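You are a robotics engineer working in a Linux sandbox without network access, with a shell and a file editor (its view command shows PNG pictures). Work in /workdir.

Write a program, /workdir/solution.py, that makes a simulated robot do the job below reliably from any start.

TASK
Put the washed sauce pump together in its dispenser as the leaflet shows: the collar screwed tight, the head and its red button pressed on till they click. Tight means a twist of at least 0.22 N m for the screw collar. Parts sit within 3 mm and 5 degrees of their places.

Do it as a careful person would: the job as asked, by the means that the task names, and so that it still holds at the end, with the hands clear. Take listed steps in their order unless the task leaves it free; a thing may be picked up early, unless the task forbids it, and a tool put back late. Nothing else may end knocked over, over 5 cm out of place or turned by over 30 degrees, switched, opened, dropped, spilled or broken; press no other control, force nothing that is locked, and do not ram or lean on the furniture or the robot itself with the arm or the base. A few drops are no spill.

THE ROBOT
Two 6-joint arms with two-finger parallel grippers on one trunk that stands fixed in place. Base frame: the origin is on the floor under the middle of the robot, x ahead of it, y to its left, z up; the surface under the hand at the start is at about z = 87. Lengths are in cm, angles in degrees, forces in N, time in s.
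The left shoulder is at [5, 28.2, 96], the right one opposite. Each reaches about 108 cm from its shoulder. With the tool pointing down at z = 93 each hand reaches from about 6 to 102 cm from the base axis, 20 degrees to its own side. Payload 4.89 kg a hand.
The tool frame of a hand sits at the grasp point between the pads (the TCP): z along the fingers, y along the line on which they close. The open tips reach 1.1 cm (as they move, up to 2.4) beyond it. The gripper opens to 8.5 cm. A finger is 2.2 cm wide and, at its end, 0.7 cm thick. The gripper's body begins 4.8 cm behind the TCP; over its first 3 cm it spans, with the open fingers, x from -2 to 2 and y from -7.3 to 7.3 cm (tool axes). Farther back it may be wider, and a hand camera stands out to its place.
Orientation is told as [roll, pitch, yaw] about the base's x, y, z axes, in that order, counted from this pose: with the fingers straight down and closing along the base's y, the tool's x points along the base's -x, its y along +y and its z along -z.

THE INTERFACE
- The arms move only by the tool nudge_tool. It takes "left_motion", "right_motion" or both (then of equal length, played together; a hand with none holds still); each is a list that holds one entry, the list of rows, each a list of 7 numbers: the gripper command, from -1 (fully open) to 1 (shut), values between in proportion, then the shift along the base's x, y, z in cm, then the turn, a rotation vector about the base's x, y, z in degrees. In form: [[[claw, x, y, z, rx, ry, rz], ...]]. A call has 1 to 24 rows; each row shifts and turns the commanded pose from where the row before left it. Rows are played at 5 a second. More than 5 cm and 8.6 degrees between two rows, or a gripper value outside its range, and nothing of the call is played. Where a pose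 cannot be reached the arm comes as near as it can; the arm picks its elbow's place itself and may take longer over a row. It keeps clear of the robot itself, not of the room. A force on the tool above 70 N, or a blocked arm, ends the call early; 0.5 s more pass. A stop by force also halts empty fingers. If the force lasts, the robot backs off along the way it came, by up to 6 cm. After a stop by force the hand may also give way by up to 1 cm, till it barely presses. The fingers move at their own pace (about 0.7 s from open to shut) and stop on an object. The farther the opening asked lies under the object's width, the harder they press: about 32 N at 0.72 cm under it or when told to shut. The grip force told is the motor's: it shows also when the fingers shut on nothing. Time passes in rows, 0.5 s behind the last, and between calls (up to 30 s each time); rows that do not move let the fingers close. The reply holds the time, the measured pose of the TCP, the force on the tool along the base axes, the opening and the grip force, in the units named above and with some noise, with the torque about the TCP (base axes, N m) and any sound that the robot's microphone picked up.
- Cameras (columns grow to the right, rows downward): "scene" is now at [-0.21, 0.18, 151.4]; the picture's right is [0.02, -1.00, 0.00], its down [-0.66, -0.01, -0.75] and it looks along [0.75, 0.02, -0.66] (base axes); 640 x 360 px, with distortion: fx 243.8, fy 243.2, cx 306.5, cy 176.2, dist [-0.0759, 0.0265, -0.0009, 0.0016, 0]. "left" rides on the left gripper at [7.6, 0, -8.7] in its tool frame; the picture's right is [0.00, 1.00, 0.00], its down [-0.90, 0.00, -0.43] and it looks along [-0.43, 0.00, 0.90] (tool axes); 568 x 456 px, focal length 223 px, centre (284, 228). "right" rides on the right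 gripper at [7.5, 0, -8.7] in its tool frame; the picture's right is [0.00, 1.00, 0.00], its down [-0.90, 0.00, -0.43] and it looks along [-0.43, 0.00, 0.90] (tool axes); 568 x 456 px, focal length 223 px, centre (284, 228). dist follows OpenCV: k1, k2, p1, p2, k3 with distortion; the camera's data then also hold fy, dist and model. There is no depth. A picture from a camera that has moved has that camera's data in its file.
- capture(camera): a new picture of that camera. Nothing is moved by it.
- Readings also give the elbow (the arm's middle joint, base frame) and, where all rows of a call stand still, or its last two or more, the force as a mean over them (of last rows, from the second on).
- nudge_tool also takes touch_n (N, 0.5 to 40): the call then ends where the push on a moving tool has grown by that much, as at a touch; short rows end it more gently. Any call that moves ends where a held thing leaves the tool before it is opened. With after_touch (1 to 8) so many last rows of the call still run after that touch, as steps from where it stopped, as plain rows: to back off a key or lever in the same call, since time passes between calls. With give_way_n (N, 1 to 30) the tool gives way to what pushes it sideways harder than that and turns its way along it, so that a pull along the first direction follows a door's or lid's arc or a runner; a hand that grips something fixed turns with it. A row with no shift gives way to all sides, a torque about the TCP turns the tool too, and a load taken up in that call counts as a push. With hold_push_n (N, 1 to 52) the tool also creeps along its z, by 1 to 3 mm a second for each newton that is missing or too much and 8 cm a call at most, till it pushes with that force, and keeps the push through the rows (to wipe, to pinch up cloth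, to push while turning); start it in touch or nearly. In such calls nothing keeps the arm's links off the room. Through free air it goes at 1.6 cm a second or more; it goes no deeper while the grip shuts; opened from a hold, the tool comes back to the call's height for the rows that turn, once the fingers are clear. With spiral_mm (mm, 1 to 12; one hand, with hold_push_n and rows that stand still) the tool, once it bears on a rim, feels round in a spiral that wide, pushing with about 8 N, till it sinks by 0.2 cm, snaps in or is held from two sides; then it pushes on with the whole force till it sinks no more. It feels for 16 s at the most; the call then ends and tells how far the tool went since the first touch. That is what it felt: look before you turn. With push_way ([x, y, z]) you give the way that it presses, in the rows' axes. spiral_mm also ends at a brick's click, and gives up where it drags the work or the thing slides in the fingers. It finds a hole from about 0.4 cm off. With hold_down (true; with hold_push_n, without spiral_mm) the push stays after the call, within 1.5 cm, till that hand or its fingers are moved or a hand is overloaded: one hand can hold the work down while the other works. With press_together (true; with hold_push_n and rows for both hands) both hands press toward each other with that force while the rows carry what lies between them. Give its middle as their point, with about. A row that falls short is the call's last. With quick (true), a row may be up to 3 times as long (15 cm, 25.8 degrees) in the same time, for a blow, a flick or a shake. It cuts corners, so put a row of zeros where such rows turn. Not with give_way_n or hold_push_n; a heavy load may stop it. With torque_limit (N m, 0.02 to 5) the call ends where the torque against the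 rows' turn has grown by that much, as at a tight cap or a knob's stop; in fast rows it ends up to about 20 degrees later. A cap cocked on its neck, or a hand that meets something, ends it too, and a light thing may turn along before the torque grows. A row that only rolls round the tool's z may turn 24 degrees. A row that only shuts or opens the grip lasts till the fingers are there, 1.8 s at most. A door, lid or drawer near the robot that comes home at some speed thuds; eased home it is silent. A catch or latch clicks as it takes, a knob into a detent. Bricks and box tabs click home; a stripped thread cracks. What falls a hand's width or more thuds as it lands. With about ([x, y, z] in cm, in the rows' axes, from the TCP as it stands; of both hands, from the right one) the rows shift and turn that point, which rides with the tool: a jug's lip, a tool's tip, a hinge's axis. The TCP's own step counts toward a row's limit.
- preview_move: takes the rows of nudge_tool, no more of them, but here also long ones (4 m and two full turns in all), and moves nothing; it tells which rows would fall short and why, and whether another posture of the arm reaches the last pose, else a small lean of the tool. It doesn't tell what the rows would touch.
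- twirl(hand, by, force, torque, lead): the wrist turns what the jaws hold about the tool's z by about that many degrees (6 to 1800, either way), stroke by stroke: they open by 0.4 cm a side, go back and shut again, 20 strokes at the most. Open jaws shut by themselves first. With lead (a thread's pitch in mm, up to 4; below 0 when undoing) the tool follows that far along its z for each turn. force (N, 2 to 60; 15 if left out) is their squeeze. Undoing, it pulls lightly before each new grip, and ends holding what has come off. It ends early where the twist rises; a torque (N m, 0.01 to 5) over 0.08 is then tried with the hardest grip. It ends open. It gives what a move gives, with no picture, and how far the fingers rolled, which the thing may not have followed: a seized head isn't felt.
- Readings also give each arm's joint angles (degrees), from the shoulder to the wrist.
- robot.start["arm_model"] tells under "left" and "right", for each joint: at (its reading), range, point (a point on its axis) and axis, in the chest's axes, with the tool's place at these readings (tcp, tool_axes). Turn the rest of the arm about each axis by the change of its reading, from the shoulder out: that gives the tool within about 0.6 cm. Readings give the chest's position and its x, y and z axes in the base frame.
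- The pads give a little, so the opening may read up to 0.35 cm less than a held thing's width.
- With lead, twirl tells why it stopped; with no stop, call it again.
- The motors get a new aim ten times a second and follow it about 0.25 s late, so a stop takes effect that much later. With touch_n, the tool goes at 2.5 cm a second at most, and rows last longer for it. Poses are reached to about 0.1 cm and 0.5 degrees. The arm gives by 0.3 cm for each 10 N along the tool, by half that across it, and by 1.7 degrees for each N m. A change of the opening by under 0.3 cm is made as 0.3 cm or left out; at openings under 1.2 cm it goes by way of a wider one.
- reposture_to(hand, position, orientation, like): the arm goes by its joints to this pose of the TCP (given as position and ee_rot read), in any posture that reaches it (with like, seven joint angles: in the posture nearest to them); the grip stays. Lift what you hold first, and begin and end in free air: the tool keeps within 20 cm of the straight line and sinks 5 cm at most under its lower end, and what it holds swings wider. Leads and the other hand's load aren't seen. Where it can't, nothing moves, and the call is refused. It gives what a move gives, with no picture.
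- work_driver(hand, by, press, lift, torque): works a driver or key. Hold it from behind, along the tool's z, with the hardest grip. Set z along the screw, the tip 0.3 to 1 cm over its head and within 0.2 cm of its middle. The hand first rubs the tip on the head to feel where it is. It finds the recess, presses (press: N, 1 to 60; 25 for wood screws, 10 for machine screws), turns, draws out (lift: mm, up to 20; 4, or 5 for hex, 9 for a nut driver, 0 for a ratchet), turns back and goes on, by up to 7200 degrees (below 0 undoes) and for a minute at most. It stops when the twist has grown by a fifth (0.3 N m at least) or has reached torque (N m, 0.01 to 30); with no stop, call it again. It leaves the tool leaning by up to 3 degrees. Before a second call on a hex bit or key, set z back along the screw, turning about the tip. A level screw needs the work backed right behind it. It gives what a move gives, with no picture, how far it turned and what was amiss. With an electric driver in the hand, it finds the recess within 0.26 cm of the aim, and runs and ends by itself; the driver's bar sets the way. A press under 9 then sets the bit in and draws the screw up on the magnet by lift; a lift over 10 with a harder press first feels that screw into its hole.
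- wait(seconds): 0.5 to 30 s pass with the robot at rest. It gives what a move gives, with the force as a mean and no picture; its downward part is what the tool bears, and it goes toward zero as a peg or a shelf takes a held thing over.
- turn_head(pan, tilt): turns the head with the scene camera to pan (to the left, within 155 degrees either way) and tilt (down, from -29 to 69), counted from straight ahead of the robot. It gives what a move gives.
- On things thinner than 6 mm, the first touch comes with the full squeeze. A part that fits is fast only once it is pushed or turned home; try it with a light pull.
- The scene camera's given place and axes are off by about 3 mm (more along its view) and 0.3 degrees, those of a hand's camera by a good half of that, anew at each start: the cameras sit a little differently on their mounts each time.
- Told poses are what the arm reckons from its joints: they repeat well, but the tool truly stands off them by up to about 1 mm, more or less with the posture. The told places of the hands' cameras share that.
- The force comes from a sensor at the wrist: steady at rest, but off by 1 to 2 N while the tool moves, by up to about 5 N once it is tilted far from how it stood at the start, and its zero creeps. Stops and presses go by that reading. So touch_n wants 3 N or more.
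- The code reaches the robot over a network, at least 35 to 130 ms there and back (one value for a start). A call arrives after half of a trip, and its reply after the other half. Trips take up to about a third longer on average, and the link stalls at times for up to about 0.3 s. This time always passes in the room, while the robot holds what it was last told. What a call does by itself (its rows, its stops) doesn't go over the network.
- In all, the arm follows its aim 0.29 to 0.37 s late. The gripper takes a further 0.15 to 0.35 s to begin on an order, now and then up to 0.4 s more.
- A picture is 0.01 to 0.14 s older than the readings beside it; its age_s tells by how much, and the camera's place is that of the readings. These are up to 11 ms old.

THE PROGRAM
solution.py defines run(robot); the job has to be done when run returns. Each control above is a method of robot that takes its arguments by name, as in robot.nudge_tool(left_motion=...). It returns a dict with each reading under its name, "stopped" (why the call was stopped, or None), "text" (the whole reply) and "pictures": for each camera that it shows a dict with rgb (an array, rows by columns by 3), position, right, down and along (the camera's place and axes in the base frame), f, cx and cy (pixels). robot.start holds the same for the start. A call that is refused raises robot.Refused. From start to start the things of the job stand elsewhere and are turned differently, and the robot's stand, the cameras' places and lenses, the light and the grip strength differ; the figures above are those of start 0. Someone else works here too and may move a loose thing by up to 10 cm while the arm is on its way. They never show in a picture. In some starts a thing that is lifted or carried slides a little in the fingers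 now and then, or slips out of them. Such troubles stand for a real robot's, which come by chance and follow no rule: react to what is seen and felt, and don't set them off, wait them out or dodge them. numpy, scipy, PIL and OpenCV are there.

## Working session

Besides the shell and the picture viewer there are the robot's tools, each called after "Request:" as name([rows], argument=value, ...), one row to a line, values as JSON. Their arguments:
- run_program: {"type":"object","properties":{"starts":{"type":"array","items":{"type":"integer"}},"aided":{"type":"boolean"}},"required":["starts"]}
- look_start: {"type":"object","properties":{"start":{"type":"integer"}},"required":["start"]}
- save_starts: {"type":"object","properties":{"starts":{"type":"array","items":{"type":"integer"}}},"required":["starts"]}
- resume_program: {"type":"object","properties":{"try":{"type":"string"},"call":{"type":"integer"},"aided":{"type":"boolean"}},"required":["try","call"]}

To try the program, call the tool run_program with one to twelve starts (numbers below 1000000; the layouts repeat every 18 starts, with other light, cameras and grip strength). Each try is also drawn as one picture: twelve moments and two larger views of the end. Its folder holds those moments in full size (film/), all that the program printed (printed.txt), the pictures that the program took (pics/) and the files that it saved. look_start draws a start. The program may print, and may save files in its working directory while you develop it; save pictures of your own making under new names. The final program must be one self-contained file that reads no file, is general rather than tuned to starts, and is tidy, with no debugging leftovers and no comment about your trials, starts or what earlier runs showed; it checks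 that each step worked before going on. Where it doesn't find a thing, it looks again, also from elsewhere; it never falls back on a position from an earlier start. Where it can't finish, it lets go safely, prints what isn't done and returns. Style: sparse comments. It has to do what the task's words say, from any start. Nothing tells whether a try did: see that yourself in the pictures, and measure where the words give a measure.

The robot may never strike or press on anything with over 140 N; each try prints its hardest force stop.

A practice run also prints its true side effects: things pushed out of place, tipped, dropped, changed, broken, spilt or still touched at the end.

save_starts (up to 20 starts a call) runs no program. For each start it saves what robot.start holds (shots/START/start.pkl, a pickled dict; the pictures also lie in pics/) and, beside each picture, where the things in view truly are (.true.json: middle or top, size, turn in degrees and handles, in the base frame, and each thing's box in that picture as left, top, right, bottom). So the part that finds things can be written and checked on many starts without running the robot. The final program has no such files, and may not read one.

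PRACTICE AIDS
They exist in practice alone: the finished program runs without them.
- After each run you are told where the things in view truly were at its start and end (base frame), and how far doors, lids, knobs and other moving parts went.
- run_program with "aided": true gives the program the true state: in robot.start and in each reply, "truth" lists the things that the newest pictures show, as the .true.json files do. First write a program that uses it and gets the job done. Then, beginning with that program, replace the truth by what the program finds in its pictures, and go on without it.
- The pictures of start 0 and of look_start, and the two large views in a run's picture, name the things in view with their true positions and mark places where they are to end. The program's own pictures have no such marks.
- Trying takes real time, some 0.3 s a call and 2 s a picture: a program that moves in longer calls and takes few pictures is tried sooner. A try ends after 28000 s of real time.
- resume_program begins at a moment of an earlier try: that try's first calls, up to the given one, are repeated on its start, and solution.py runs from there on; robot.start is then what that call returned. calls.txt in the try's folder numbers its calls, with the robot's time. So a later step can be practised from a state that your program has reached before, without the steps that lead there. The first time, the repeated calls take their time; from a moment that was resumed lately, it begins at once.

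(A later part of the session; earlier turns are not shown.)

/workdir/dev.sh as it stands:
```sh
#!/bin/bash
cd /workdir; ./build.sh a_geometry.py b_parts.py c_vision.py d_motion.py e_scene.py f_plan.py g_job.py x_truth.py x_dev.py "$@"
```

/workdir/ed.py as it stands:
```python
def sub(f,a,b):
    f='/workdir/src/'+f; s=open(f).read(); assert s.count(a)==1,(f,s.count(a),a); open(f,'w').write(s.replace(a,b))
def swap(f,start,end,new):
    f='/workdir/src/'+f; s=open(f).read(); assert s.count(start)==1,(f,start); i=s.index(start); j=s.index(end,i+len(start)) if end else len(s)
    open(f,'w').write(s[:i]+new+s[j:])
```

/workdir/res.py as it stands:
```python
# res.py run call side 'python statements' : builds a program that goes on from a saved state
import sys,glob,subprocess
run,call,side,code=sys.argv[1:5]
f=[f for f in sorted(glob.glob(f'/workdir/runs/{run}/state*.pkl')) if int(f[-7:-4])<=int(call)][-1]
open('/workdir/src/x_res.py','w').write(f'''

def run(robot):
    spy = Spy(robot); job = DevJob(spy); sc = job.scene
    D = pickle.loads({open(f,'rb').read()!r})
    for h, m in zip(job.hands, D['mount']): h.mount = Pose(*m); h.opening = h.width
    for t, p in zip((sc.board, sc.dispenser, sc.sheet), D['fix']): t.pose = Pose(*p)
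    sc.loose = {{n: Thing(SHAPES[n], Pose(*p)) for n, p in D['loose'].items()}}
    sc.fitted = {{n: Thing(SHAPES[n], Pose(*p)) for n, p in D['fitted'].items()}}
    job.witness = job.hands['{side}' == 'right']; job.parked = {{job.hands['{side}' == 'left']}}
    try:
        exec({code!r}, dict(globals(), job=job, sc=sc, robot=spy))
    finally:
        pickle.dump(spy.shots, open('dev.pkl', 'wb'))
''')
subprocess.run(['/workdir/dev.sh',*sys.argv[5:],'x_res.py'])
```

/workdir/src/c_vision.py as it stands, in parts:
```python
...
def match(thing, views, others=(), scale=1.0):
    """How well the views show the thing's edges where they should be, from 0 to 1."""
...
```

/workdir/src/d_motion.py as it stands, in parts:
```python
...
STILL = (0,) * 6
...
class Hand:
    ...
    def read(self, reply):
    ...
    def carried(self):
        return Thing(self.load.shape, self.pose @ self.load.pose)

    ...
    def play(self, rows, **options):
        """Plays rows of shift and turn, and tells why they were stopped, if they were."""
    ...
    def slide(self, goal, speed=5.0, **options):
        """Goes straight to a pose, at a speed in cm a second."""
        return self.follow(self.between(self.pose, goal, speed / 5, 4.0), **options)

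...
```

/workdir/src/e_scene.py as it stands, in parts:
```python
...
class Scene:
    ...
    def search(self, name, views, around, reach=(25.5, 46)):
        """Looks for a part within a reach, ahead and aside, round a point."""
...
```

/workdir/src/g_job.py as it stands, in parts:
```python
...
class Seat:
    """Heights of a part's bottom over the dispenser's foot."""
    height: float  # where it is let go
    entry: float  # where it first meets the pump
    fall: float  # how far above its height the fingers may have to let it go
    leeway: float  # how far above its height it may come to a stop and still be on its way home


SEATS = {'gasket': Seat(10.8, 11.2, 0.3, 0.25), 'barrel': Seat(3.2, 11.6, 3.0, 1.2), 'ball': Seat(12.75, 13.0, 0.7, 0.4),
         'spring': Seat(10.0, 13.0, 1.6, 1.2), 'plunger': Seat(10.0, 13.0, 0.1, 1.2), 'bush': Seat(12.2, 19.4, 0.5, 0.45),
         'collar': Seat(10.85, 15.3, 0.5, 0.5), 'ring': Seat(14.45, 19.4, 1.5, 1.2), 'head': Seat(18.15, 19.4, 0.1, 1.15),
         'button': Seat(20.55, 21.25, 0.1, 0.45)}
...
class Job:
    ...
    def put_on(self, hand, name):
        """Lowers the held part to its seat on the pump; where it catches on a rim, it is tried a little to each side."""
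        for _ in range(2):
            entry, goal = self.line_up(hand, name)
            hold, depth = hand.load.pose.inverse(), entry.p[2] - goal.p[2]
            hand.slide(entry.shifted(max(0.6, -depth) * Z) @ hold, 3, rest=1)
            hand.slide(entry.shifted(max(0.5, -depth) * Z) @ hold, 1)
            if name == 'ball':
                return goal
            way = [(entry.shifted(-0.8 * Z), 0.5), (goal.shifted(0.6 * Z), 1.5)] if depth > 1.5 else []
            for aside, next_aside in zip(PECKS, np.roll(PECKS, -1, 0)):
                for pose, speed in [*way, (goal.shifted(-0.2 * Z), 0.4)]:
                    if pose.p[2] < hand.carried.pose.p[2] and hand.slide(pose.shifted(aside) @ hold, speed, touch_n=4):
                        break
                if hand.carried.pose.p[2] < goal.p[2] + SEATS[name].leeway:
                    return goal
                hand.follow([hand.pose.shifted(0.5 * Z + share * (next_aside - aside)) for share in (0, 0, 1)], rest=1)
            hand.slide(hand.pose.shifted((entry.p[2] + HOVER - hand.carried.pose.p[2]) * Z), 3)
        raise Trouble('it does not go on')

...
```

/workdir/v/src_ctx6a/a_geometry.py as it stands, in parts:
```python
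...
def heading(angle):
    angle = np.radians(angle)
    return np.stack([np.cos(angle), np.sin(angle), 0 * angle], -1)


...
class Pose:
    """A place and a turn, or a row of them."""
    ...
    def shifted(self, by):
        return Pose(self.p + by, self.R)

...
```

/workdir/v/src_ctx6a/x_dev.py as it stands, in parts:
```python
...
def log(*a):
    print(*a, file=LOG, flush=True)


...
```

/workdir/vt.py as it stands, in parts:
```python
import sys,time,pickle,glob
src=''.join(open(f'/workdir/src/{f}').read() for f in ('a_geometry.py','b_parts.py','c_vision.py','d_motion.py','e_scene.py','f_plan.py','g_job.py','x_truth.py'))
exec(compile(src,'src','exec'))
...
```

```bash
cd /workdir; cat > t32.py <<'E'
import sys,glob,re,collections
for d in sorted(sum([glob.glob(f'runs/{a}_*') for a in sys.argv[1:]],[])):
    name=None; c=collections.Counter(); stop={}
    for l in open(d+'/log.txt'):
        if l.startswith('=='): name=l.split()[2]
        if 'put_on>put_on' in l or 'fit>put_on' in l: c[name]+='TOUCH' in l
        if l.startswith('  STOP'): stop[name]=l.split()[2]
    print(d[5:],' '.join(f'{n[:3]}{c[n] if c[n]>1 else ""}:{stop[n]}' for n in stop))
E
python3 t32.py 029 030 031; sed -n '/== fit gasket/,/== fit barrel/p' runs/031_start225/log.txt | grep -v 'circle>go\|go>park' | cut -c1-170|tail -12;  sed -n '/== fit barrel/,/== fit ball/p' runs/031_start225/log.txt | grep put_on | tail -12 | cut -c1-130
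```

```text
029_start200 gas:-0.11 bar:0.02 bal:0.71 spr:-0.17 plu:0.04 bus:-0.00 col:-0.05 rin:0.04 hea:0.95 but:0.11
029_start201 gas:-0.15 bar:-0.09 bal:0.63 spr:-0.22 plu:0.05 bus:-0.04 col:-0.03 rin:0.02 hea:0.85 but:0.11
029_start202 gas:-0.15 bar:-0.04 bal:0.52 spr:-0.21
029_start203 gas:-0.19 bar:-0.02 bal:0.69 spr:-0.12 plu:0.08 bus:-0.17 col:-0.01 rin:0.05 hea:1.01 but:0.12
029_start204 gas:-0.12 bar:-0.04 bal:0.72 spr:-0.26 plu:0.05 bus2:-0.06 col:0.01 rin:0.04 hea:1.01 but:0.20
029_start205 gas:-0.09 bar:0.03 bal:0.59 spr:-0.21 plu:0.03 bus:-0.05 col:-0.01 rin:-0.12 hea:0.93 but:0.11
029_start206 gas:-0.20 bar:-0.00 bal:0.61 spr:-0.13 plu:0.09 bus:-0.00 col:0.04 rin:0.06 hea:0.90 but:0.14
029_start207 gas:-0.15 bar:-0.04 bal:0.64
029_start208 gas:-0.22 bar:-0.01 bal:0.61 spr:-0.18 plu:0.05 bus:-0.05 col:0.00 rin:0.12 hea:0.80 but:0.15
029_start209 gas:-0.23 bar:-0.03 bal:0.70 spr:-0.19 plu:0.04 bus:-0.11 col:0.09 rin:0.02 hea:0.76 but:0.08
029_start210 gas:-0.20 bar:-0.04 bal:0.55 spr:-0.23 plu:0.03 bus:0.02 col:0.01 rin:0.06 hea:0.89 but:0.09
029_start211 gas:-0.13 bar:-0.04 bal:0.64 spr:-0.15 plu:0.03 bus:-0.02 col:-0.07 rin:0.04 hea:0.93 but:0.12
030_start202 gas:-0.22 bar:0.01 bal:0.59 spr:-0.19 plu:0.56 bus:0.01 col:-0.04 rin:0.09 hea:0.67 but:0.11
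030_start207 gas:-0.20 bar:-0.07 bal:0.56 spr:-0.18 plu:0.01 bus:-0.04 col:-0.02 rin:0.06 hea:0.81 but:0.09
030_start212 gas:-0.07 bar:0.12 bal:0.70 spr:-0.17 plu:0.04 bus:-0.00 col:0.03 rin:0.05
030_start213 gas:-0.21 bar:-0.03 bal:0.78 spr:-0.22 plu2:-0.06 bus:-0.01 col:0.00 rin3:0.10 hea:0.87 but:0.12
030_start214 gas:-0.18 bar:0.01 bal:0.52 spr:-0.20 plu:0.05 bus:0.01 col:0.02 rin:0.02 hea:0.88 but:0.14
030_start215 gas:-0.24 bar:0.04 bal:0.56 spr:-0.17 plu:0.04 bus:-0.10 col:-0.05 rin:0.02 hea:0.97 but:0.12
030_start216 gas:-0.25 bar:0.02 bal:0.76 spr:-0.16 plu:0.05 bus:-0.04 col:-0.05 rin:0.04 hea:0.97 but:0.12
030_start217 gas:-0.21 bar:0.02 bal:0.65 spr:-0.15 plu:0.06 bus:-0.04 col:-0.01 rin:-0.06 hea:1.01 but:0.14
030_start218 gas:-0.17 bar:-0.06 bal:0.64 spr:-0.19 plu:0.05 bus:-0.05 col:-0.02 rin:0.06 hea:1.03 but:0.12
030_start219 gas:-0.21 bar15:-0.04 bal:0.64 spr:-0.15 plu:0.07 bus:0.05 col:0.09 rin:0.04 hea:0.91 but:0.15
030_start220 gas:-0.09 bar28:0.31 bal:0.74 spr:-0.16 plu:0.09 bus:-0.08 col:0.00 rin:0.07 hea:1.04 but:0.13
030_start221 gas:-0.22 bar:0.03 bal:0.51 spr:-0.08 plu:0.07 bus:-0.23 col:-0.00 rin:0.09 hea:0.68 but:0.33
031_start212 gas:-0.00 bar:0.15 bal:0.76 spr:-0.12 plu:0.05 bus:0.03 col:0.04 rin:0.06 hea:0.99 but:0.18
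031_start213 gas:-0.19 bar16:-0.03 bal:0.61 spr:-0.15 plu:0.08 bus:-0.01 col:-0.08 rin:0.15 hea:0.83 but:0.11
031_start214 gas:-0.17 bar:0.03 bal:0.83 spr:-0.18 plu:0.07 bus:-0.01 col:-0.04 rin:0.08 hea:0.91 but:0.13
031_start222 gas:-0.07 bar:-0.03 bal:0.79 spr:-0.16 plu:0.10 bus:-0.01 col:-0.10 rin:0.12 hea:0.90 but:0.10
031_start223 gas:0.09 bar:-0.05 bal:0.71 spr:-0.29 plu:0.07 bus:0.00 col:-0.02 rin:-0.07 hea:0.88 but:0.01
031_start224 gas:-0.07 bar:0.01 bal:0.64 spr:-0.11 plu:0.12 bus:0.43 col:0.00 rin:0.06 hea:0.87 but:0.08
031_start225 gas:-0.19 bar41:1.05 bal:0.49 spr:-0.18 plu:0.02 bus:0.01 col:-0.07 rin:0.02 hea:0.93 but:0.14
031_start226 gas:-0.11 bar:0.02 bal:0.54 spr:-0.20 plu:0.08 bus:-0.00 col:-0.05 rin:0.15 hea:0.85 but:0.20
031_start227 gas:-0.14 bar:-0.05 bal:0.61 spr:-0.16 plu:0.13 bus:-0.08 col:0.02 rin:0.05 hea:0.92 but:0.16
031_start228 gas:-0.06 bar16:0.05 bal:0.54 spr:-0.27 plu:0.05 bus:-0.14 col:-0.01 rin:0.07 hea:0.87 but:0.13
031_start229 gas:-0.10 bar:0.01 bal:0.53 spr:-0.17 plu:0.04 bus:-0.01 col:-0.01 rin:0.05 hea:0.83 but:0.13
031_start230 gas:0.03 bar:0.08 bal:0.63 spr:-0.14 plu:0.42 bus:-0.02 col:0.08 rin:0.09 hea:1.05 but:0.20
      46 t129 fit>pick_up l [56.68 22.07 95.11] [ 0. -0. -8.] w 1.17 F [-0.6 -0.2 -0.3] Tz 0.0  
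      47 t134 line_up>go l [ 56.82   5.92 104.3 ] [  0.  -0. -29.] w 1.17 F [-0.4  0.  -0.3] Tz 0.0  
  load gasket m 0.59>0.62 before  after  w 1.17 disp 0.68
      49 t136 put_on>put_on l [ 56.84   5.92 102.35] [  0.   0. -30.] w 1.17 F [-0.7  0.1  0.3] Tz 0.03  
      50 t136 put_on>put_on l [ 56.72   5.83 102.36] [  0.   0. -30.] w 1.17 F [-0.4  0.   0.5] Tz 0.02  
      51 t140 put_on>put_on l [ 56.81   5.83 101.41] [  0.  -0. -30.] w 1.17 F [-0.6  0.  -0.1] Tz 0.02  
  STOP gasket -0.19
      52 t142 let_go>grip l [ 56.81   5.83 101.41] [  0.  -0. -30.] w 2.13 F [-0.5  0.1  0.1] Tz 0.02  
      53 t143 fit>let_go l [ 56.82   5.78 105.89] [  0.  -0. -30.] w 2.13 F [-0.6  0.4 -0.3] Tz -0.01  
  dispenser [56.02  4.5  87.8 ] 
  sits gasket True [0.02 0.   0.01] tilt 1.1 yaw -4.5 | 
== fit barrel call 59
      172 t392 put_on>put_on l [ 55.95   4.66 110.25] [ -0.  -0. -30.] w 3.25 F [-1.2 -0.8  1.1] Tz 0.01 TOUCH 
      173 t394 put_on>put_on l [ 56.13   4.32 110.76] [ -0.  -0. -30.] w 3.25 F [-0.5  0.4 -0.5] Tz -0.01  
      174 t396 put_on>put_on l [ 56.11   4.36 110.37] [ -0.   0. -30.] w 3.25 F [-1.2  0.4 -0.3] Tz 0.04 TOUCH 
      175 t397 put_on>put_on l [ 56.4    4.69 110.91] [ -1.  -0. -30.] w 3.25 F [-0.7  0.3 -0.2] Tz 0.0  
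      176 t399 put_on>put_on l [ 56.4    4.69 110.62] [ -1.  -0. -30.] w 3.25 F [-0.9 -0.2  0.9] Tz 0.01 TOUCH 
      177 t400 put_on>put_on l [ 56.22   4.97 111.18] [ -1.  -0. -30.] w 3.25 F [-0.6 -0.5 -0.2] Tz 0.01  
      178 t403 put_on>put_on l [ 56.21   4.94 110.64] [ -0.  -0. -30.] w 3.25 F [-0.7  0.6  0.8] Tz 0.03 TOUCH 
      179 t404 put_on>put_on l [ 55.89   4.95 111.14] [ -0.  -0. -30.] w 3.25 F [-0.4  0.3 -0.3] Tz 0.0  
      180 t407 put_on>put_on l [ 55.92   4.91 110.53] [ -0.  -0. -30.] w 3.25 F [-0.8 -0.3  1. ] Tz 0.01 TOUCH 
      181 t409 put_on>put_on l [ 55.59   4.77 111.03] [ -0.  -0. -30.] w 3.25 F [-1.1 -0.3 -0.4] Tz 0.0  
      182 t412 put_on>put_on l [ 55.6    4.73 109.84] [ -0.  -0. -30.] w 3.25 F [-0.8 -0.3  0. ] Tz 0.03  
      183 t418 put_on>put_on l [ 55.7    4.69 103.28] [ -0.  -0. -30.] w 3.25 F [-0.3  0.2 -0.3] Tz 0.04 TOUCH 
```

```bash
cd /workdir; cat > t33.py <<'E'
import sys,glob,re,numpy as np
for d in sys.argv[2:]:
    name=None; out=[]; disp=None
    for l in open(f'runs/{d}/log.txt'):
        if l.startswith('=='): name=l.split()[2]
        m=re.match(r'  dispenser \[(.*?)\]',l)
        if m: disp=np.array(m[1].split(),float)
        if name==sys.argv[1] and 'put_on>put_on' in l:
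            p=np.array(re.search(r'\[(.*?)\]',l)[1].split(),float)-disp; F=re.search(r'F \[(.*?)\]',l)[1].split()
            if 'TOUCH' in l or len(out)<1 or p[2]<22.3: out.append(f"({p[0]:.2f} {p[1]:.2f} {p[2]-11.29:.2f}{' T' if 'TOUCH' in l else ''})")
        if l.startswith('  sits gasket'): print(l.strip())
    print(d,' '.join(out))
E
python3 t33.py barrel 030_start219 030_start220 031_start213 031_start228 031_start226 031_start227; grep -n "75\b" runs/031_start225/calls.txt | head -3
```

```text
sits gasket True [-0.06 -0.02 -0.02] tilt 0.4 yaw 4.3 |
030_start219 (0.02 0.00 12.30) (-0.05 0.05 11.20 T) (0.20 0.04 11.34 T) (-0.15 0.04 11.25 T) (0.02 0.17 11.29 T) (-0.12 -0.12 11.25 T) (-0.07 0.19 11.23 T) (0.10 -0.06 11.31 T) (0.42 0.17 11.66 T) (0.25 0.47 11.65 T) (-0.18 0.49 11.63 T) (-0.38 0.17 11.63 T) (-0.44 -0.14 11.64 T) (-0.20 -0.39 11.65 T) (0.12 -0.40 11.63 T) (0.32 -0.22 11.34 T) (-0.04 -0.03 10.84) (-0.07 0.03 3.82) (-0.07 0.07 3.24)
sits gasket True [-0.05 -0.   -0.05] tilt 0.0 yaw -2.9 |
030_start220 (-0.14 0.10 12.18) (-0.01 0.09 11.13 T) (0.16 0.14 11.28 T) (-0.17 0.07 11.39 T) (0.02 0.28 11.23 T) (-0.19 -0.01 11.25 T) (-0.17 0.26 11.22 T) (0.08 -0.04 11.19 T) (0.36 0.28 11.63 T) (0.21 0.51 11.62 T) (-0.22 0.56 11.60 T) (-0.47 0.31 11.60 T) (-0.47 0.00 11.59 T) (-0.18 -0.29 11.53 T) (0.09 -0.28 11.35 T) (0.31 -0.10 11.35 T) (-0.12 0.12 11.16 T) (0.02 0.06 11.18 T) (-0.35 0.14 11.28 T) (-0.19 0.27 11.22 T) (-0.27 0.02 11.21 T) (-0.28 0.29 11.22 T) (-0.05 -0.02 11.26 T) (0.19 0.28 11.60 T) (0.01 0.52 11.59 T) (-0.28 0.56 11.60 T) (-0.59 0.30 10.86) (-0.58 0.28 6.33 T) (-0.59 0.04 6.91) (-0.56 -0.03 6.44 T) (-0.35 -0.24 6.98) (-0.36 -0.24 3.95) (-0.33 -0.22 3.61 T)
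sits gasket True [-0.02 -0.01 -0.07] tilt 0.3 yaw -2.1 |
031_start213 (-0.12 -0.02 12.23) (-0.01 -0.03 11.14 T) (0.14 0.02 11.27 T) (-0.18 0.01 11.21 T) (0.03 0.21 11.19 T) (-0.16 -0.14 11.40 T) (-0.14 0.14 11.21 T) (-0.02 -0.21 11.28 T) (0.35 0.17 11.58 T) (0.15 0.37 11.61 T) (-0.24 0.41 11.58 T) (-0.46 0.21 11.59 T) (-0.45 -0.12 11.40 T) (-0.27 -0.41 11.50 T) (0.06 -0.38 11.54 T) (0.38 -0.18 11.56 T) (-0.07 0.02 10.82) (-0.04 0.03 3.91) (-0.03 -0.02 3.20 T)
sits gasket True [-0.06 -0.02 -0.04] tilt 0.3 yaw -6.1 |
031_start228 (-0.09 -0.04 12.37) (-0.02 -0.04 11.43 T) (0.17 -0.05 11.60 T) (-0.18 0.01 11.55 T) (0.04 0.19 11.58 T) (-0.12 -0.13 11.57 T) (-0.14 0.14 11.58 T) (0.00 -0.11 11.53 T) (0.31 0.12 11.72 T) (0.13 0.38 11.83 T) (-0.18 0.40 11.91 T) (-0.44 0.11 11.92 T) (-0.48 -0.13 11.90 T) (-0.22 -0.41 11.90 T) (0.10 -0.46 11.92 T) (0.30 -0.18 11.85 T) (-0.08 0.03 4.23) (-0.08 0.05 3.52 T)
sits gasket True [-0.04  0.02 -0.06] tilt 0.8 yaw 0.5 |
031_start226 (-0.27 0.07 12.22) (-0.15 0.11 10.89) (-0.10 0.10 3.92) (-0.22 0.15 3.26 T)
sits gasket True [-0.   -0.02 -0.09] tilt 0.9 yaw 4.4 |
031_start227 (0.00 0.01 12.22) (-0.09 0.01 10.79) (-0.05 0.00 3.77) (0.05 0.05 3.11)
75:75 194.4 s nudge_tool
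164:164 375.8 s nudge_tool
175:175 397.1 s nudge_tool
```

```bash
cd /workdir; cat > v/e.py <<'E'
h=job.hands[0]; h.opening=2.5
for i in range(10):
    h.play([(0,0,-0.06,0,0,0),STILL,STILL,STILL])
    print(h.pose.p,h.force,h.torque)
    if h.force[2]>16: break
E
python3 res.py 031_start225 75 left "$(cat v/e.py)"
```

```text
(no output)
```

Request:
resume_program(try="031_start225", call=75, aided=true)

```text
start 225: the program ran to its end; ended at 210 s after 10 calls; force stops 0; side effects: pump barrel is still touched; picture: runs/032_start225/film.png
truly, at the start (base frame, cm): neck gasket middle [56.5, 20.5, 88.7], turned -90.0 degrees; pump barrel middle [65.0, 20.5, 92.7], turned -90.0 degrees; valve ball middle [61.0, 29.7, 88.6], turned -9.0 degrees; return spring middle [69.7, 17.8, 90.0], turned 6.0 degrees; pump plunger middle [65.0, -9.5, 92.5], turned -90.0 degrees; guide bush middle [69.8, 2.0, 88.7], turned -91.0 degrees; portion ring middle [62.5, -29.2, 87.6], turned -136.0 degrees; screw collar middle [58.2, -16.1, 90.1], turned -161.0 degrees; pump head middle [47.9, -11.0, 89.3], turned 84.0 degrees; push button middle [48.9, 17.1, 88.5], turned 158.0 degrees; sauce dispenser middle [56.0, 4.5, 93.4], turned -90.0 degrees; sauce pump parts board middle [59.0, 4.5, 88.6], turned -90.0 degrees; sanitiser spray trigger middle [76.8, -28.7, 109.5], turned to -0.0 degrees (shut 0.0, open 20.0); sauce pump leaflet middle [84.5, 14.7, 100.3], turned -87.0 degrees; striped glass cloth middle [86.6, 44.8, 120.9], its own corners [[96.3, 48.2, 118.6], [91.8, 34.4, 119.2], [91.8, 35.2, 121.6], [73.7, 55.9, 122.2]], 25% lying open
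truly, at the end (base frame, cm): neck gasket middle [56.0, 4.5, 99.0], turned -110.0 degrees; pump barrel middle [56.0, 4.5, 103.3], turned -111.0 degrees; valve ball middle [61.0, 29.7, 88.6], turned -9.0 degrees; return spring middle [69.7, 17.8, 90.0], turned 6.0 degrees; pump plunger middle [65.0, -9.5, 92.5], turned -90.0 degrees; guide bush middle [69.8, 2.0, 88.7], turned -91.0 degrees; portion ring middle [62.5, -29.2, 87.6], turned -136.0 degrees; screw collar middle [58.2, -16.1, 90.1], turned -161.0 degrees; pump head middle [47.9, -11.0, 89.3], turned 84.0 degrees; push button middle [48.9, 17.1, 88.5], turned 158.0 degrees; sauce dispenser middle [56.0, 4.5, 93.4], turned -90.0 degrees; sauce pump parts board middle [59.0, 4.5, 88.6], turned -90.0 degrees; sauce pump leaflet middle [84.5, 14.7, 100.3], turned -87.0 degrees; sanitiser spray trigger middle [76.8, -28.7, 109.5], turned to -0.0 degrees (shut 0.0, open 20.0); steel scourer middle [85.0, -12.5, 89.1]; dish cloth middle [61.0, -49.5, 87.1], its own corners [[49.1, -37.7, 87.4], [49.1, -61.4, 87.2], [72.9, -61.4, 87.1], [72.9, -37.6, 87.3]], 100% lying open
truly, parts that move: sanitiser spray trigger turns from 0 (shut) to 20 (open) degrees: -0 at the start, -0 to -0 on the way, -0 at the end
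[ 55.95   4.54 110.35] [-0.6  0.1 -0.2] [ 0.   -0.1  -0.01]
[ 55.94   4.53 110.22] [-0.3  0.4 -0.6] [-0.04 -0.07  0.  ]
[ 55.94   4.53 110.22] [-0.2  0.4 -0.5] [-0.02 -0.05  0.  ]
[ 55.95   4.55 110.13] [-0.7  0.  -0.4] [ 0.03 -0.11  0.01]
[ 55.96   4.54 110.  ] [-0.7  0.1  0. ] [ 0.  -0.1  0. ]
[ 55.96   4.54 110.  ] [-0.7  0.2 -0.1] [-0.03 -0.1   0.  ]
[ 55.94   4.53 109.9 ] [-1.1  0.6 -0.1] [-0.08 -0.16  0.01]
[ 55.94   4.53 109.9 ] [-1.1  0.7 -0.2] [-0.09 -0.16  0.01]
[ 55.95   4.54 109.8 ] [-1.1  0.6 -0.5] [-0.09 -0.13  0.01]
[ 55.95   4.54 109.8 ] [-1.3  0.5 -0.5] [-0.07 -0.16  0.02]
```

```bash
cd /workdir; cat > v/e.py <<'E'
h=job.hands[0]; h.opening=2.5
for i in range(5):
    s=h.slide(Pose([h.pose.p[0],h.pose.p[1],109.8],h.pose.R),0.5,touch_n=4)
    print(h.pose.p,h.force,h.torque,s)
    if not s: break
for k in range(3):
  h.slide(Pose([55.96,4.52,111.0],h.pose.R),1,rest=1)
  for i in range(14):
    h.play([(0,0,-0.1,0,0,0),STILL])
    if h.pose.p[2]<110.6: print(h.pose.p,h.force,h.torque)
    if h.force[2]>16 or h.pose.p[2]<109.9: break
  print()
E
python3 res.py 031_start225 74 left "$(cat v/e.py)"
```

```text
(no output)
```

Request:
resume_program(try="031_start225", call=74)

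```text
start 225: the program ran to its end; ended at 242 s after 39 calls; force stops 0; side effects: pump barrel is still touched; picture: runs/033_start225/film.png
truly, at the start (base frame, cm): neck gasket middle [56.5, 20.5, 88.7], turned -90.0 degrees; pump barrel middle [65.0, 20.5, 92.7], turned -90.0 degrees; valve ball middle [61.0, 29.7, 88.6], turned -9.0 degrees; return spring middle [69.7, 17.8, 90.0], turned 6.0 degrees; pump plunger middle [65.0, -9.5, 92.5], turned -90.0 degrees; guide bush middle [69.8, 2.0, 88.7], turned -91.0 degrees; portion ring middle [62.5, -29.2, 87.6], turned -136.0 degrees; screw collar middle [58.2, -16.1, 90.1], turned -161.0 degrees; pump head middle [47.9, -11.0, 89.3], turned 84.0 degrees; push button middle [48.9, 17.1, 88.5], turned 158.0 degrees; sauce dispenser middle [56.0, 4.5, 93.4], turned -90.0 degrees; sauce pump parts board middle [59.0, 4.5, 88.6], turned -90.0 degrees; sanitiser spray trigger middle [76.8, -28.7, 109.5], turned to -0.0 degrees (shut 0.0, open 20.0); sauce pump leaflet middle [84.5, 14.7, 100.3], turned -87.0 degrees; striped glass cloth middle [86.6, 44.8, 120.9], its own corners [[96.3, 48.2, 118.6], [91.8, 34.4, 119.2], [91.8, 35.2, 121.6], [73.7, 55.9, 122.2]], 25% lying open
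truly, at the end (base frame, cm): neck gasket middle [56.0, 4.5, 99.0], turned -111.0 degrees; pump barrel middle [56.1, 4.5, 103.3], turned -111.0 degrees; valve ball middle [61.0, 29.7, 88.6], turned -9.0 degrees; return spring middle [69.7, 17.8, 90.0], turned 6.0 degrees; pump plunger middle [65.0, -9.5, 92.5], turned -90.0 degrees; guide bush middle [69.8, 2.0, 88.7], turned -91.0 degrees; portion ring middle [62.5, -29.2, 87.6], turned -136.0 degrees; screw collar middle [58.2, -16.1, 90.1], turned -161.0 degrees; pump head middle [47.9, -11.0, 89.3], turned 84.0 degrees; push button middle [48.9, 17.1, 88.5], turned 158.0 degrees; sauce dispenser middle [56.0, 4.5, 93.4], turned -90.0 degrees; sauce pump parts board middle [59.0, 4.5, 88.6], turned -90.0 degrees; sauce pump leaflet middle [84.5, 14.7, 100.3], turned -87.0 degrees; sanitiser spray trigger middle [76.8, -28.7, 109.5], turned to -0.0 degrees (shut 0.0, open 20.0); steel scourer middle [85.0, -12.5, 89.1]; dish cloth middle [61.0, -49.5, 87.1], its own corners [[49.1, -37.7, 87.4], [49.1, -61.4, 87.2], [72.9, -61.4, 87.1], [72.9, -37.6, 87.3]], 100% lying open
truly, parts that move: sanitiser spray trigger turns from 0 (shut) to 20 (open) degrees: -0 at the start, -0 to -0 on the way, -0 at the end
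[ 55.94   4.54 109.81] [-0.5  0.2 -0.6] [-0.01 -0.08  0.01] None
[ 55.94   4.55 110.59] [-0.8  0.2 -0.8] [ 0.01 -0.13  0.01]
[ 55.93   4.56 110.48] [-0.6  0.5 -0.8] [-0.06 -0.09  0.  ]
[ 55.97   4.55 110.36] [-0.4  0.6 -0.5] [-0.06 -0.07  0.  ]
[ 55.96   4.54 110.25] [-0.6  0.4 -0.4] [-0.05 -0.09  0.01]
[ 55.95   4.56 110.15] [-0.7  0.8  0. ] [-0.11 -0.13 -0.01]
[ 55.95   4.56 110.05] [-0.4  0.   0.3] [ 0.   -0.08  0.01]
[ 55.95   4.56 110.05] [-0.5 -0.1  0.3] [ 0.02 -0.09  0.01]
[ 55.96   4.57 109.86] [-0.8  0.5  0.2] [-0.07 -0.12  0.  ]

[ 55.88   4.48 110.47] [-0.2  0.   0.2] [ 0.01 -0.04  0.03]
[ 55.88   4.49 110.37] [-0.2  0.   0.1] [ 0.   -0.06  0.03]
[ 55.89   4.5  110.28] [-0.1 -0.4 -0.3] [ 0.07 -0.02  0.  ]
[ 55.89   4.5  110.29] [-0.2 -0.4 -0.2] [ 0.07 -0.03  0.01]
[ 55.89   4.48 110.11] [-0.4 -0.1 -0.4] [ 0.03 -0.06  0.02]
[ 55.89   4.48 109.99] [-0.4 -0.1  0.2] [ 0.03 -0.07  0.02]
[ 55.9    4.5  109.91] [-0.5  0.2  0. ] [-0.01 -0.06  0.01]
[ 55.91   4.49 109.81] [0.  0.2 0.1] [-0.02 -0.01  0.02]

[ 56.01   4.52 110.59] [-0.9 -0.2 -0.2] [ 0.08 -0.14  0.  ]
[ 55.98   4.54 110.49] [-0.6 -0.2  0. ] [ 0.06 -0.08  0.02]
[ 56.     4.53 110.35] [-0.6  0.1  0.2] [ 0.02 -0.07  0.02]
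[ 56.     4.53 110.36] [-0.6 -0.1  0.2] [ 0.05 -0.09  0.02]
[ 56.02   4.51 110.24] [-1.   0.2  0.1] [ 0.   -0.14  0.02]
[ 56.01   4.53 110.15] [-1.1  0.1  0. ] [ 0.01 -0.15  0.01]
[ 56.01   4.52 110.05] [-0.9  0.6 -0.2] [-0.08 -0.13  0.02]
[ 56.01   4.53 109.93] [-0.7  0.1 -0.3] [ 0.02 -0.09  0.02]
[ 56.02   4.51 109.83] [-0.7 -0.4 -0.5] [ 0.08 -0.1   0.02]
```

```bash
cd /workdir; cat > v/e.py <<'E'
h=job.hands[0]; h.opening=2.5; R=h.pose.R
for r in (0.12,0.22,0.3):
  for a in range(0,360,72):
    p=np.array([55.93,4.52,0])+r*heading(np.array(a+r*100.))
    h.slide(Pose([*h.pose.p[:2],111.1],R),2); h.slide(Pose(p+111.1*Z,R),1,rest=1); out=[]
    for push in (4,10,10):
        s=h.slide(Pose(p+109.8*Z,R),0.5,touch_n=push); out.append(round(float(h.pose.p[2]),2))
        if not s: break
    print(r,a,out,h.force,h.torque)
E
python3 res.py 031_start225 74 left "$(cat v/e.py)"
```

```text
(no output)
```

Request:
resume_program(try="031_start225", call=74)

```text
start 225: the program ran to its end; ended at 318 s after 67 calls; force stops 0; side effects: pump barrel is still touched; picture: runs/034_start225/film.png
truly, at the start (base frame, cm): neck gasket middle [56.5, 20.5, 88.7], turned -90.0 degrees; pump barrel middle [65.0, 20.5, 92.7], turned -90.0 degrees; valve ball middle [61.0, 29.7, 88.6], turned -9.0 degrees; return spring middle [69.7, 17.8, 90.0], turned 6.0 degrees; pump plunger middle [65.0, -9.5, 92.5], turned -90.0 degrees; guide bush middle [69.8, 2.0, 88.7], turned -91.0 degrees; portion ring middle [62.5, -29.2, 87.6], turned -136.0 degrees; screw collar middle [58.2, -16.1, 90.1], turned -161.0 degrees; pump head middle [47.9, -11.0, 89.3], turned 84.0 degrees; push button middle [48.9, 17.1, 88.5], turned 158.0 degrees; sauce dispenser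 middle [56.0, 4.5, 93.4], turned -90.0 degrees; sauce pump parts board middle [59.0, 4.5, 88.6], turned -90.0 degrees; sanitiser spray trigger middle [76.8, -28.7, 109.5], turned to -0.0 degrees (shut 0.0, open 20.0); sauce pump leaflet middle [84.5, 14.7, 100.3], turned -87.0 degrees; striped glass cloth middle [86.6, 44.8, 120.9], its own corners [[96.3, 48.2, 118.6], [91.8, 34.4, 119.2], [91.8, 35.2, 121.6], [73.7, 55.9, 122.2]], 25% lying open
truly, at the end (base frame, cm): neck gasket middle [55.9, 4.5, 99.0], turned -113.0 degrees; pump barrel middle [56.0, 4.4, 103.4], turned -107.0 degrees; valve ball middle [61.0, 29.7, 88.6], turned -9.0 degrees; return spring middle [69.7, 17.8, 90.0], turned 6.0 degrees; pump plunger middle [65.0, -9.5, 92.5], turned -90.0 degrees; guide bush middle [69.8, 2.0, 88.7], turned -91.0 degrees; portion ring middle [62.5, -29.2, 87.6], turned -136.0 degrees; screw collar middle [58.2, -16.1, 90.1], turned -161.0 degrees; pump head middle [47.9, -11.0, 89.3], turned 84.0 degrees; push button middle [48.9, 17.1, 88.5], turned 158.0 degrees; sauce dispenser middle [56.0, 4.5, 93.4], turned -90.0 degrees; sauce pump parts board middle [59.0, 4.5, 88.6], turned -90.0 degrees; sauce pump leaflet middle [84.5, 14.7, 100.3], turned -87.0 degrees; sanitiser spray trigger middle [76.8, -28.7, 109.5], turned to -0.0 degrees (shut 0.0, open 20.0); steel scourer middle [85.0, -12.5, 89.1]; dish cloth middle [61.0, -49.5, 87.1], its own corners [[49.1, -37.7, 87.4], [49.1, -61.4, 87.2], [72.9, -61.4, 87.1], [72.9, -37.6, 87.3]], 100% lying open
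truly, parts that move: sanitiser spray trigger turns from 0 (shut) to 20 (open) degrees: -0 at the start, -0 to -0 on the way, -0 at the end
0.12 0 [110.31, 109.82] [-1.2  0.5 -0.5] [-0.06 -0.18  0.02]
0.12 72 [110.34, 109.85] [-0.6  0.  -0.3] [ 0.03 -0.09  0.01]
0.12 144 [110.4, 110.38, 109.77] [-0.4  0.5 -0.4] [-0.06 -0.09  0.  ]
0.12 216 [110.35, 110.28, 109.82] [-0.7  0.3 -0.6] [-0.01 -0.09  0.03]
0.12 288 [110.4, 109.8] [-1.  -0.1 -0.4] [ 0.05 -0.15  0.02]
0.22 0 [110.49, 110.35, 109.79] [-0.6 -0.1  0. ] [-0.03 -0.13  0.02]
0.22 72 [110.4, 110.39, 110.35] [-1.1 -1.   1.2] [-0.12 -0.19  0.02]
0.22 144 [110.38, 109.72] [-0.5  0.2 -0.2] [ 0.01 -0.12  0.02]
0.22 216 [110.41, 110.31, 109.8] [-1.3  0.4 -0.5] [-0.04 -0.18  0.01]
0.22 288 [109.82] [-0.4  0.   0.2] [ 0.02 -0.07  0.03]
0.3 0 [110.55, 109.86] [-1.3 -0.9 -0.9] [-0.01 -0.01  0.02]
0.3 72 [110.76, 110.75, 110.74] [-0.3 -0.4  0.7] [ 0.   -0.09  0.02]
0.3 144 [110.76, 110.74, 110.74] [0.2 0.2 1.1] [-0.08 -0.15  0.03]
0.3 216 [110.75, 110.75, 110.73] [0.1 0.2 1. ] [-0.12 -0.08  0.02]
0.3 288 [110.25, 109.81] [-1.   0.   0.3] [ 0.   -0.14  0.01]
```

```bash
cd /workdir; python3 - <<'E'
from ed import *
sub('g_job.py',"""                for pose, speed in [*way, (goal.shifted(-0.2 * Z), 0.4)]:
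                    if pose.p[2] < hand.carried.pose.p[2] and hand.slide(pose.shifted(aside) @ hold, speed, touch_n=4):
                        break
                if hand.carried.pose.p[2] < goal.p[2] + SEATS[name].leeway:
                    return goal
""","""                for push in SEATS[name].pushes:
                    for pose, speed in [*way, (goal.shifted(-0.2 * Z), 0.4)]:
                        if pose.p[2] < hand.carried.pose.p[2] and hand.slide(pose.shifted(aside) @ hold, speed, touch_n=push):
                            break
                    if hand.carried.pose.p[2] < goal.p[2] + SEATS[name].leeway:
                        return goal
""")
sub('g_job.py',"""on its way home

""","""on its way home
    pushes: tuple = (4,)  # tried in turn where it stops short

""")
sub('g_job.py',"'barrel': Seat(3.2, 11.6, 3.0, 1.2), 'ball': Seat(12.75, 13.0, 0.7, 0.4),\n         'spring'","'barrel': Seat(3.2, 11.6, 3.0, 1.2, pushes=(4, 10, 14, 14)),\n         'ball': Seat(12.75, 13.0, 0.7, 0.4), 'spring'")
E
sed -n '/^SEATS/,/^COLLAR/p' src/g_job.py;  sed -n '/== fit collar/,/== screw/p' runs/031_start228/log.txt | grep -v 'circle>go\|go>park' | cut -c1-190; sed -n '/== fit plunger/,/== fit collar/p' runs/031_start230/log.txt | grep 'put_on\|sits\|load' | cut -c1-150; grep -A3 'STOP bush' runs/031_start224/log.txt | cut -c1-150; grep 'sits bush' runs/031_start224/log.txt
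```

```text
SEATS = {'gasket': Seat(10.8, 11.2, 0.3, 0.25), 'barrel': Seat(3.2, 11.6, 3.0, 1.2, pushes=(4, 10, 14, 14)),
         'ball': Seat(12.75, 13.0, 0.7, 0.4), 'spring': Seat(10.0, 13.0, 1.6, 1.2), 'plunger': Seat(10.0, 13.0, 0.1, 1.2), 'bush': Seat(12.2, 19.4, 0.5, 0.45),
         'collar': Seat(10.85, 15.3, 0.5, 0.5), 'ring': Seat(14.45, 19.4, 1.5, 1.2), 'head': Seat(18.15, 19.4, 0.1, 1.15),
         'button': Seat(20.55, 21.25, 0.1, 0.45)}
COLLAR_TRAVEL = 0.9
== fit collar call 224
  plan collar right cost 0.59 final True lean 4/10 open 7.50 hold [-0.05 -0.02  4.79]
  track collar True [ 72.   -12.08  89.87] 0.59 
  plan collar right cost 0.63 final True lean 4/10 open 7.50 hold [-0.04 -0.04  4.79]
      231 t530 close_in>go r [ 72.91 -12.05  96.96] [0. 4. 0.] w 7.52 F [-0.1 -0.4  0.2] Tz 0.01  
      233 t534 fit>pick_up r [ 72.59 -12.05  92.31] [0. 4. 0.] w 7.52 F [-0.2 -0.4  0.5] Tz 0.01  
      234 t536 pick_up>grip r [ 72.6  -12.05  92.32] [0. 4. 0.] w 5.43 F [ 0.  -0.3  0.5] Tz 0.01  
      235 t538 fit>pick_up r [ 72.54 -12.06  96.27] [0. 4. 0.] w 5.05 F [-0.1 -0.7 -0.1] Tz 0.01  
      236 t539 line_up>go r [ 72.43 -12.13  96.5 ] [0. 4. 0.] w 4.67 F [-0.2 -0.5 -0.2] Tz -0.01 stopped in row 1 (right hand): the held thing left the tool; the commanded pose is now the me
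  TROUBLE it slipped out of the fingers
  RECOVER collar  236
      237 t541 let_go>grip r [ 72.43 -12.14  96.48] [0. 4. 0.] w 5.59 F [ 0.  -0.2 -0.1] Tz 0.0  
      238 t542 recover>let_go r [ 72.79 -12.16 100.94] [0. 4. 0.] w 5.59 F [ 0.  -0.3  0. ] Tz -0.01  
  search collar [ 72.43 -12.13 111.  ] True [ 73.72 -10.6   89.57] 0.68 
  track collar True [ 73.71 -10.6   89.68] 0.61 
  plan collar right cost 0.49 final True lean 2/10 open 7.50 hold [-0.05  0.01  4.79]
  track collar True [ 73.7  -10.61  89.7 ] 0.62 
  plan collar right cost 0.49 final True lean 1/10 open 7.50 hold [-0.05 -0.01  4.79]
      257 t584 close_in>go r [ 73.87 -10.61  96.85] [-0. -1. -0.] w 7.49 F [-0.6 -0.2  0.3] Tz 0.01  
  TROUBLE it is no longer where it was seen
  RECOVER collar  258
      259 t585 let_go>grip r [ 73.87 -10.6   96.85] [-0. -1. -0.] w 8.4 F [-0.3 -0.3  0.1] Tz 0.02  
      260 t587 recover>let_go r [ 73.82 -10.64 101.34] [-0. -1. -0.] w 8.4 F [-0.4 -0.2  0.3] Tz 0.01  
  search collar [ 73.7  -10.61 111.  ] True [ 75.94 -13.01  89.25] 0.71 
  track collar True [ 75.93 -13.01  89.25] 0.65 
  plan collar right cost 0.75 final True lean 10/10 open 7.50 hold [-0.05  0.    4.79]
  track collar True [ 75.91 -13.01  89.25] 0.63 
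  plan collar right cost 0.76 final True lean 10/10 open 7.50 hold [-0.05 -0.01  4.79]
      279 t628 close_in>go r [ 75.11 -13.33  96.25] [  0. -10.  18.] w 7.49 F [0.1 0.1 0.2] Tz 0.01  
      281 t632 fit>pick_up r [ 75.95 -13.05  91.72] [ -0. -10.  18.] w 7.49 F [-0.5  0.4  0.4] Tz 0.0  
      282 t635 pick_up>grip r [ 75.96 -13.06  91.73] [ -0. -10.  18.] w 5.47 F [-0.2  0.2  0.6] Tz 0.0  
      283 t636 fit>pick_up r [ 75.97 -13.05  95.75] [ -0. -10.  18.] w 5.47 F [ 0.1 -0.3 -0.7] Tz 0.02  
      284 t642 line_up>go r [ 60.74  -7.26 116.82] [ -1. -10.  24.] w 5.47 F [-0.3 -0.1  0.2] Tz 0.02  
      285 t645 line_up>go r [ 56.07   4.55 113.87] [ -0. -10.  30.] w 5.47 F [-0.1 -0.6  0.5] Tz 0.02  
  load collar m 0.50>0.57 before  after  w 5.47 disp 0.59
      287 t648 put_on>put_on r [ 56.08   4.57 108.48] [ -0. -10.  30.] w 5.47 F [ 0.2  0.1 -0.3] Tz 0.02  
      288 t649 put_on>put_on r [ 55.96   4.48 108.31] [ -0. -10.  30.] w 5.47 F [-0.5 -0.1  0.3] Tz 0.02  
      289 t653 put_on>put_on r [ 56.08   4.46 107.01] [ -0. -10.  30.] w 5.47 F [-0.3 -0.3  0.4] Tz 0.02  
      290 t656 put_on>put_on r [ 56.14   4.48 103.92] [ -0. -10.  30.] w 5.47 F [-0.6 -0.4  0.6] Tz 0.01  
      291 t658 put_on>put_on r [ 56.08   4.49 103.36] [ -0. -10.  30.] w 5.47 F [-0.2 -0.1  0.3] Tz 0.02 TOUCH 
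  STOP collar -0.01
      292 t660 let_go>grip r [ 56.08   4.49 103.37] [ -0. -10.  30.] w 6.38 F [ 0.1 -0.1  0.4] Tz 0.02  
      293 t661 fit>let_go r [ 55.35   4.1  107.81] [ -0. -10.  30.] w 6.38 F [0.  0.1 0.3] Tz 0.01  
  dispenser [56.06  4.55 87.79] 
  sits collar True [-0.02 -0.04  0.03] tilt 0.2 yaw 2.9 | 
== screw collar call 299
  load plunger m 0.31>0.59 before  after  w 1.15 disp 0.64
      151 t367 put_on>put_on r [ 56.2   -0.48 112.24] [-0.  2. 30.] w 1.15 F [-0.7  0.5 -0.5] Tz -0.01  
      152 t368 put_on>put_on r [ 56.1   -0.6  112.15] [ 0.  2. 31.] w 1.15 F [-1.1  1.  -0.5] Tz 0.0  
      153 t372 put_on>put_on r [ 56.16  -0.41 110.87] [ 0.  2. 30.] w 1.15 F [-0.9  1.  -0.4] Tz 0.02  
      154 t374 put_on>put_on r [ 56.14  -0.52 109.28] [-0.  2. 30.] w 1.15 F [-0.4  1.  -1.2] Tz 0.0  
      155 t376 put_on>put_on r [ 56.14  -0.5  109.05] [-0.  2. 30.] w 1.15 F [-1.1  0.7 -0.1] Tz 0.0 TOUCH 
  sits plunger True [-0.08 -0.06  0.09] tilt 0.5 yaw -5.0 | 
  load bush m 0.29>0.35 before  after  w 3.11 disp 0.64
      178 t428 put_on>put_on r [ 56.01  -0.63 111.02] [-0.  0. 30.] w 3.11 F [-1.   0.8 -0.1] Tz 0.0  
      179 t429 put_on>put_on r [ 56.1   -0.54 110.99] [ 0.  1. 30.] w 3.11 F [-1.3  0.6 -0.6] Tz -0.01  
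      180 t433 put_on>put_on r [ 56.11  -0.58 109.61] [-0.  1. 30.] w 3.11 F [-1.   0.7 -0.6] Tz 0.0  
      181 t438 put_on>put_on r [ 56.11  -0.58 103.8 ] [-0.  1. 30.] w 3.11 F [-1.2  0.7 -0.3] Tz 0.0  
      182 t440 put_on>put_on r [ 56.03  -0.56 103.27] [ 0.  1. 30.] w 3.11 F [-1.   0.7  0. ] Tz 0.01 TOUCH 
  sits bush True [-0.02 -0.02 -0.01] tilt 1.1 yaw -2.3 | 
  STOP bush 0.43
      183 t448 let_go>grip r [ 56.08  -0.49 103.83] [ 0.  1. 30.] w 4.03 F [0.1 0.5 0.3] Tz 0.01  
      184 t450 fit>let_go r [ 56.1   -0.5  108.37] [ 0.  1. 30.] w 4.03 F [ 0.4  0.4 -0.3] Tz -0.01  
      185 t455 circle>go r [ 55.98  -0.5  111.58] [  0.   0. 143.] w 8.51 F [ 0.5  0.3 -0.5] Tz 0.0  
  sits bush True [-0.03  0.02 -0.01] tilt 3.4 yaw -0.6 | 
```

```bash
cd /workdir; grep -ho "heard: [a-z, ]*" runs/03[01]_*/log.txt runs/029_*/log.txt | sort | uniq -c; cat > t34.py <<'E'
import sys,glob,re
for d in sorted(sum([glob.glob(f'runs/{a}_*') for a in sys.argv[1:]],[])):
    step=None; tz=[]; snaps=[]; F=0
    for l in open(d+'/log.txt'):
        if l.startswith('=='): step=' '.join(l.split()[1:3])
        m=re.search(r'Tz (\S+)',l)
        if m and step=='screw collar': tz.append(float(m[1]))
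        if 'heard' in l: snaps.append(step.replace(' ','_')+':'+re.search(r"heard: ([a-z, ]*)",l)[1].replace(' ',''))
    print(d[5:],max(tz or [0]),' '.join(snaps))
E
python3 t34.py 031; awk 'length>130' src/[a-g]_*.py | wc -l; awk 'length>120' src/[a-g]_*.py | wc -l
```

```text
     66 heard: snap
     35 heard: thud
      1 heard: thud, thud
031_start212 0.41 fit_ball:thud fit_head:snap fit_button:snap
031_start213 0.36 fit_ball:thud fit_head:snap fit_button:snap
031_start214 0.38 fit_head:snap fit_button:snap
031_start222 0.42 fit_head:snap fit_button:snap
031_start223 0.35 fit_ball:thud fit_head:snap fit_button:snap
031_start224 0.48 fit_head:snap fit_button:snap
031_start225 0.4 fit_ball:thud fit_head:snap fit_button:snap
031_start226 0.37 fit_ball:thud fit_head:snap fit_button:snap
031_start227 0.38 fit_ball:thud fit_head:snap fit_button:snap
031_start228 0.4 fit_ball:thud fit_head:snap fit_button:snap
031_start229 0.35 fit_ball:thud fit_head:snap fit_button:snap
031_start230 0.35 fit_ball:thud fit_head:snap fit_button:snap
8
46
```

```bash
cd /workdir; cp -r src v/src_ctx7a; awk 'length>128 {print FILENAME":"FNR": "length": "$0}' src/[a-g]_*.py; python3 - <<'E'
import ast,collections,re
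src=''.join(open(f'/workdir/src/{f}').read() for f in ('a_geometry.py','b_parts.py','c_vision.py','d_motion.py','e_scene.py','f_plan.py','g_job.py'))
t=ast.parse(src); words=collections.Counter(re.findall(r'[A-Za-z_]\w*',src))
for n in ast.walk(t):
    if isinstance(n,(ast.FunctionDef,ast.ClassDef)) and words[n.name]<2: print('unused def',n.name)
    if isinstance(n,ast.Attribute) and isinstance(n.ctx,ast.Store) and words[n.attr]<2: print('unused attr',n.attr)
    if isinstance(n,ast.FunctionDef):
        st={x.id for x in ast.walk(n) if isinstance(x,ast.Name) and isinstance(x.ctx,ast.Store)}|{a.arg for a in n.args.args}
        ld={x.id for x in ast.walk(n) if isinstance(x,ast.Name) and isinstance(x.ctx,ast.Load)}
        if st-ld-{'_','self'}: print(n.name,st-ld-{'_','self'})
for n in t.body:
    if isinstance(n,ast.Assign):
        for x in ast.walk(n.targets[0]):
            if isinstance(x,ast.Name) and words[x.id]<2: print('unused const',x.id)
for a in ('joined','torque','squeeze','height','force'): print(a,words[a], len(re.findall(r'\.'+a+r'\b',src)))
E
```

```text
src/b_parts.py:23: 130: DISPENSER = Shape(Lathe([(0, 0), (5.8, 0), (5.8, 0.6), (5.3, 0.9), (5.3, 8.8), (4.9, 9.5), (2.25, 9.9), (2.2, 11.2), (1.74, 11.2),
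src/b_parts.py:36: 129:     'head': Shape(Lathe([(0.65, 0), (1.7, 0), (1.7, 2.42), (0.5, 2.42), (0.5, 3.1), (0, 3.1), (0, 1.25), (0.65, 1.25)], 'white'),
src/b_parts.py:38: 129:     'button': Shape(Lathe([(0.55, 0), (1.48, 0), (1.5, 1.1), (1.1, 1.25), (0.6, 1.36), (0, 1.4), (0, 0.7), (0.55, 0.7)], 'red')),
src/d_motion.py:26: 130:     body = [(0, 0, -10.3, 3.8), (0, 0, -14, 4.3), (0, 0, -18, 4.3), (0, 0, -24.2, 6.3), (7.7, 0, -9.2, 1.9), (5.5, 0, -11.5, 1.7)]
src/d_motion.py:51: 131:         self.clicks += any(line.startswith('heard') and ('snap' in line or 'click' in line) for line in reply['text'].splitlines())
src/e_scene.py:22: 129:     return [[turn(Z, yaw) @ turn(X, roll) for yaw in range(0, 360 if roll % 180 or name == 'head' else 1, 30)] for roll in rolls]
src/e_scene.py:100: 129:         """From above, the empty bore ends in black; the ball is lighter and has a dark ring round it, which the spring hides."""
src/e_scene.py:103: 143:         middle, ring, beyond, wall = (view.sample(view.image.mean(2), view.project(centres[:, None] + radius * heading(np.arange(0, 360, 10))))
src/e_scene.py:130: 132:         flat = [part for name, part in self.loose.items() if SPOTS[name][0] != 'steel' and name != 'button' and part.pose.tilt < 0.5
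src/f_plan.py:61: 131:     lean, slack = 180 - tools.tilt, np.min([hand.slack(near) for near in (tools, tools.shifted(aside), tools.backed(STANDOFF))], 0)
src/f_plan.py:69: 140:             cost[live] += np.where((fingers < least) | (body < 0.4), np.inf, 2.5 * np.maximum(good - fingers, 0) + 0.2 * ramp(body, 2, 0.4))
src/g_job.py:16: 159:          'ball': Seat(12.75, 13.0, 0.7, 0.4), 'spring': Seat(10.0, 13.0, 1.6, 1.2), 'plunger': Seat(10.0, 13.0, 0.1, 1.2), 'bush': Seat(12.2, 19.4, 0.5, 0.45),
src/g_job.py:142: 131:                 pose = self.first_free(hand, [side @ Pose([-out, 0, up], DOWN) for up in (15, 18, 21, 24) for out in (13, 15, 11)])
src/g_job.py:424: 134:         tools = Pose(part.pose.p, turn(Z, bearing(part.pose.x))) @ SPINS[::12] @ Pose((top + tip_reach(hand.opening) + 1.5) * Z, DOWN)
sweep {'score'}
unused def __getitem__
unused def __matmul__
unused def joined
joined 1 0
torque 4 3
squeeze 8 2
height 20 3
force 3 3
```

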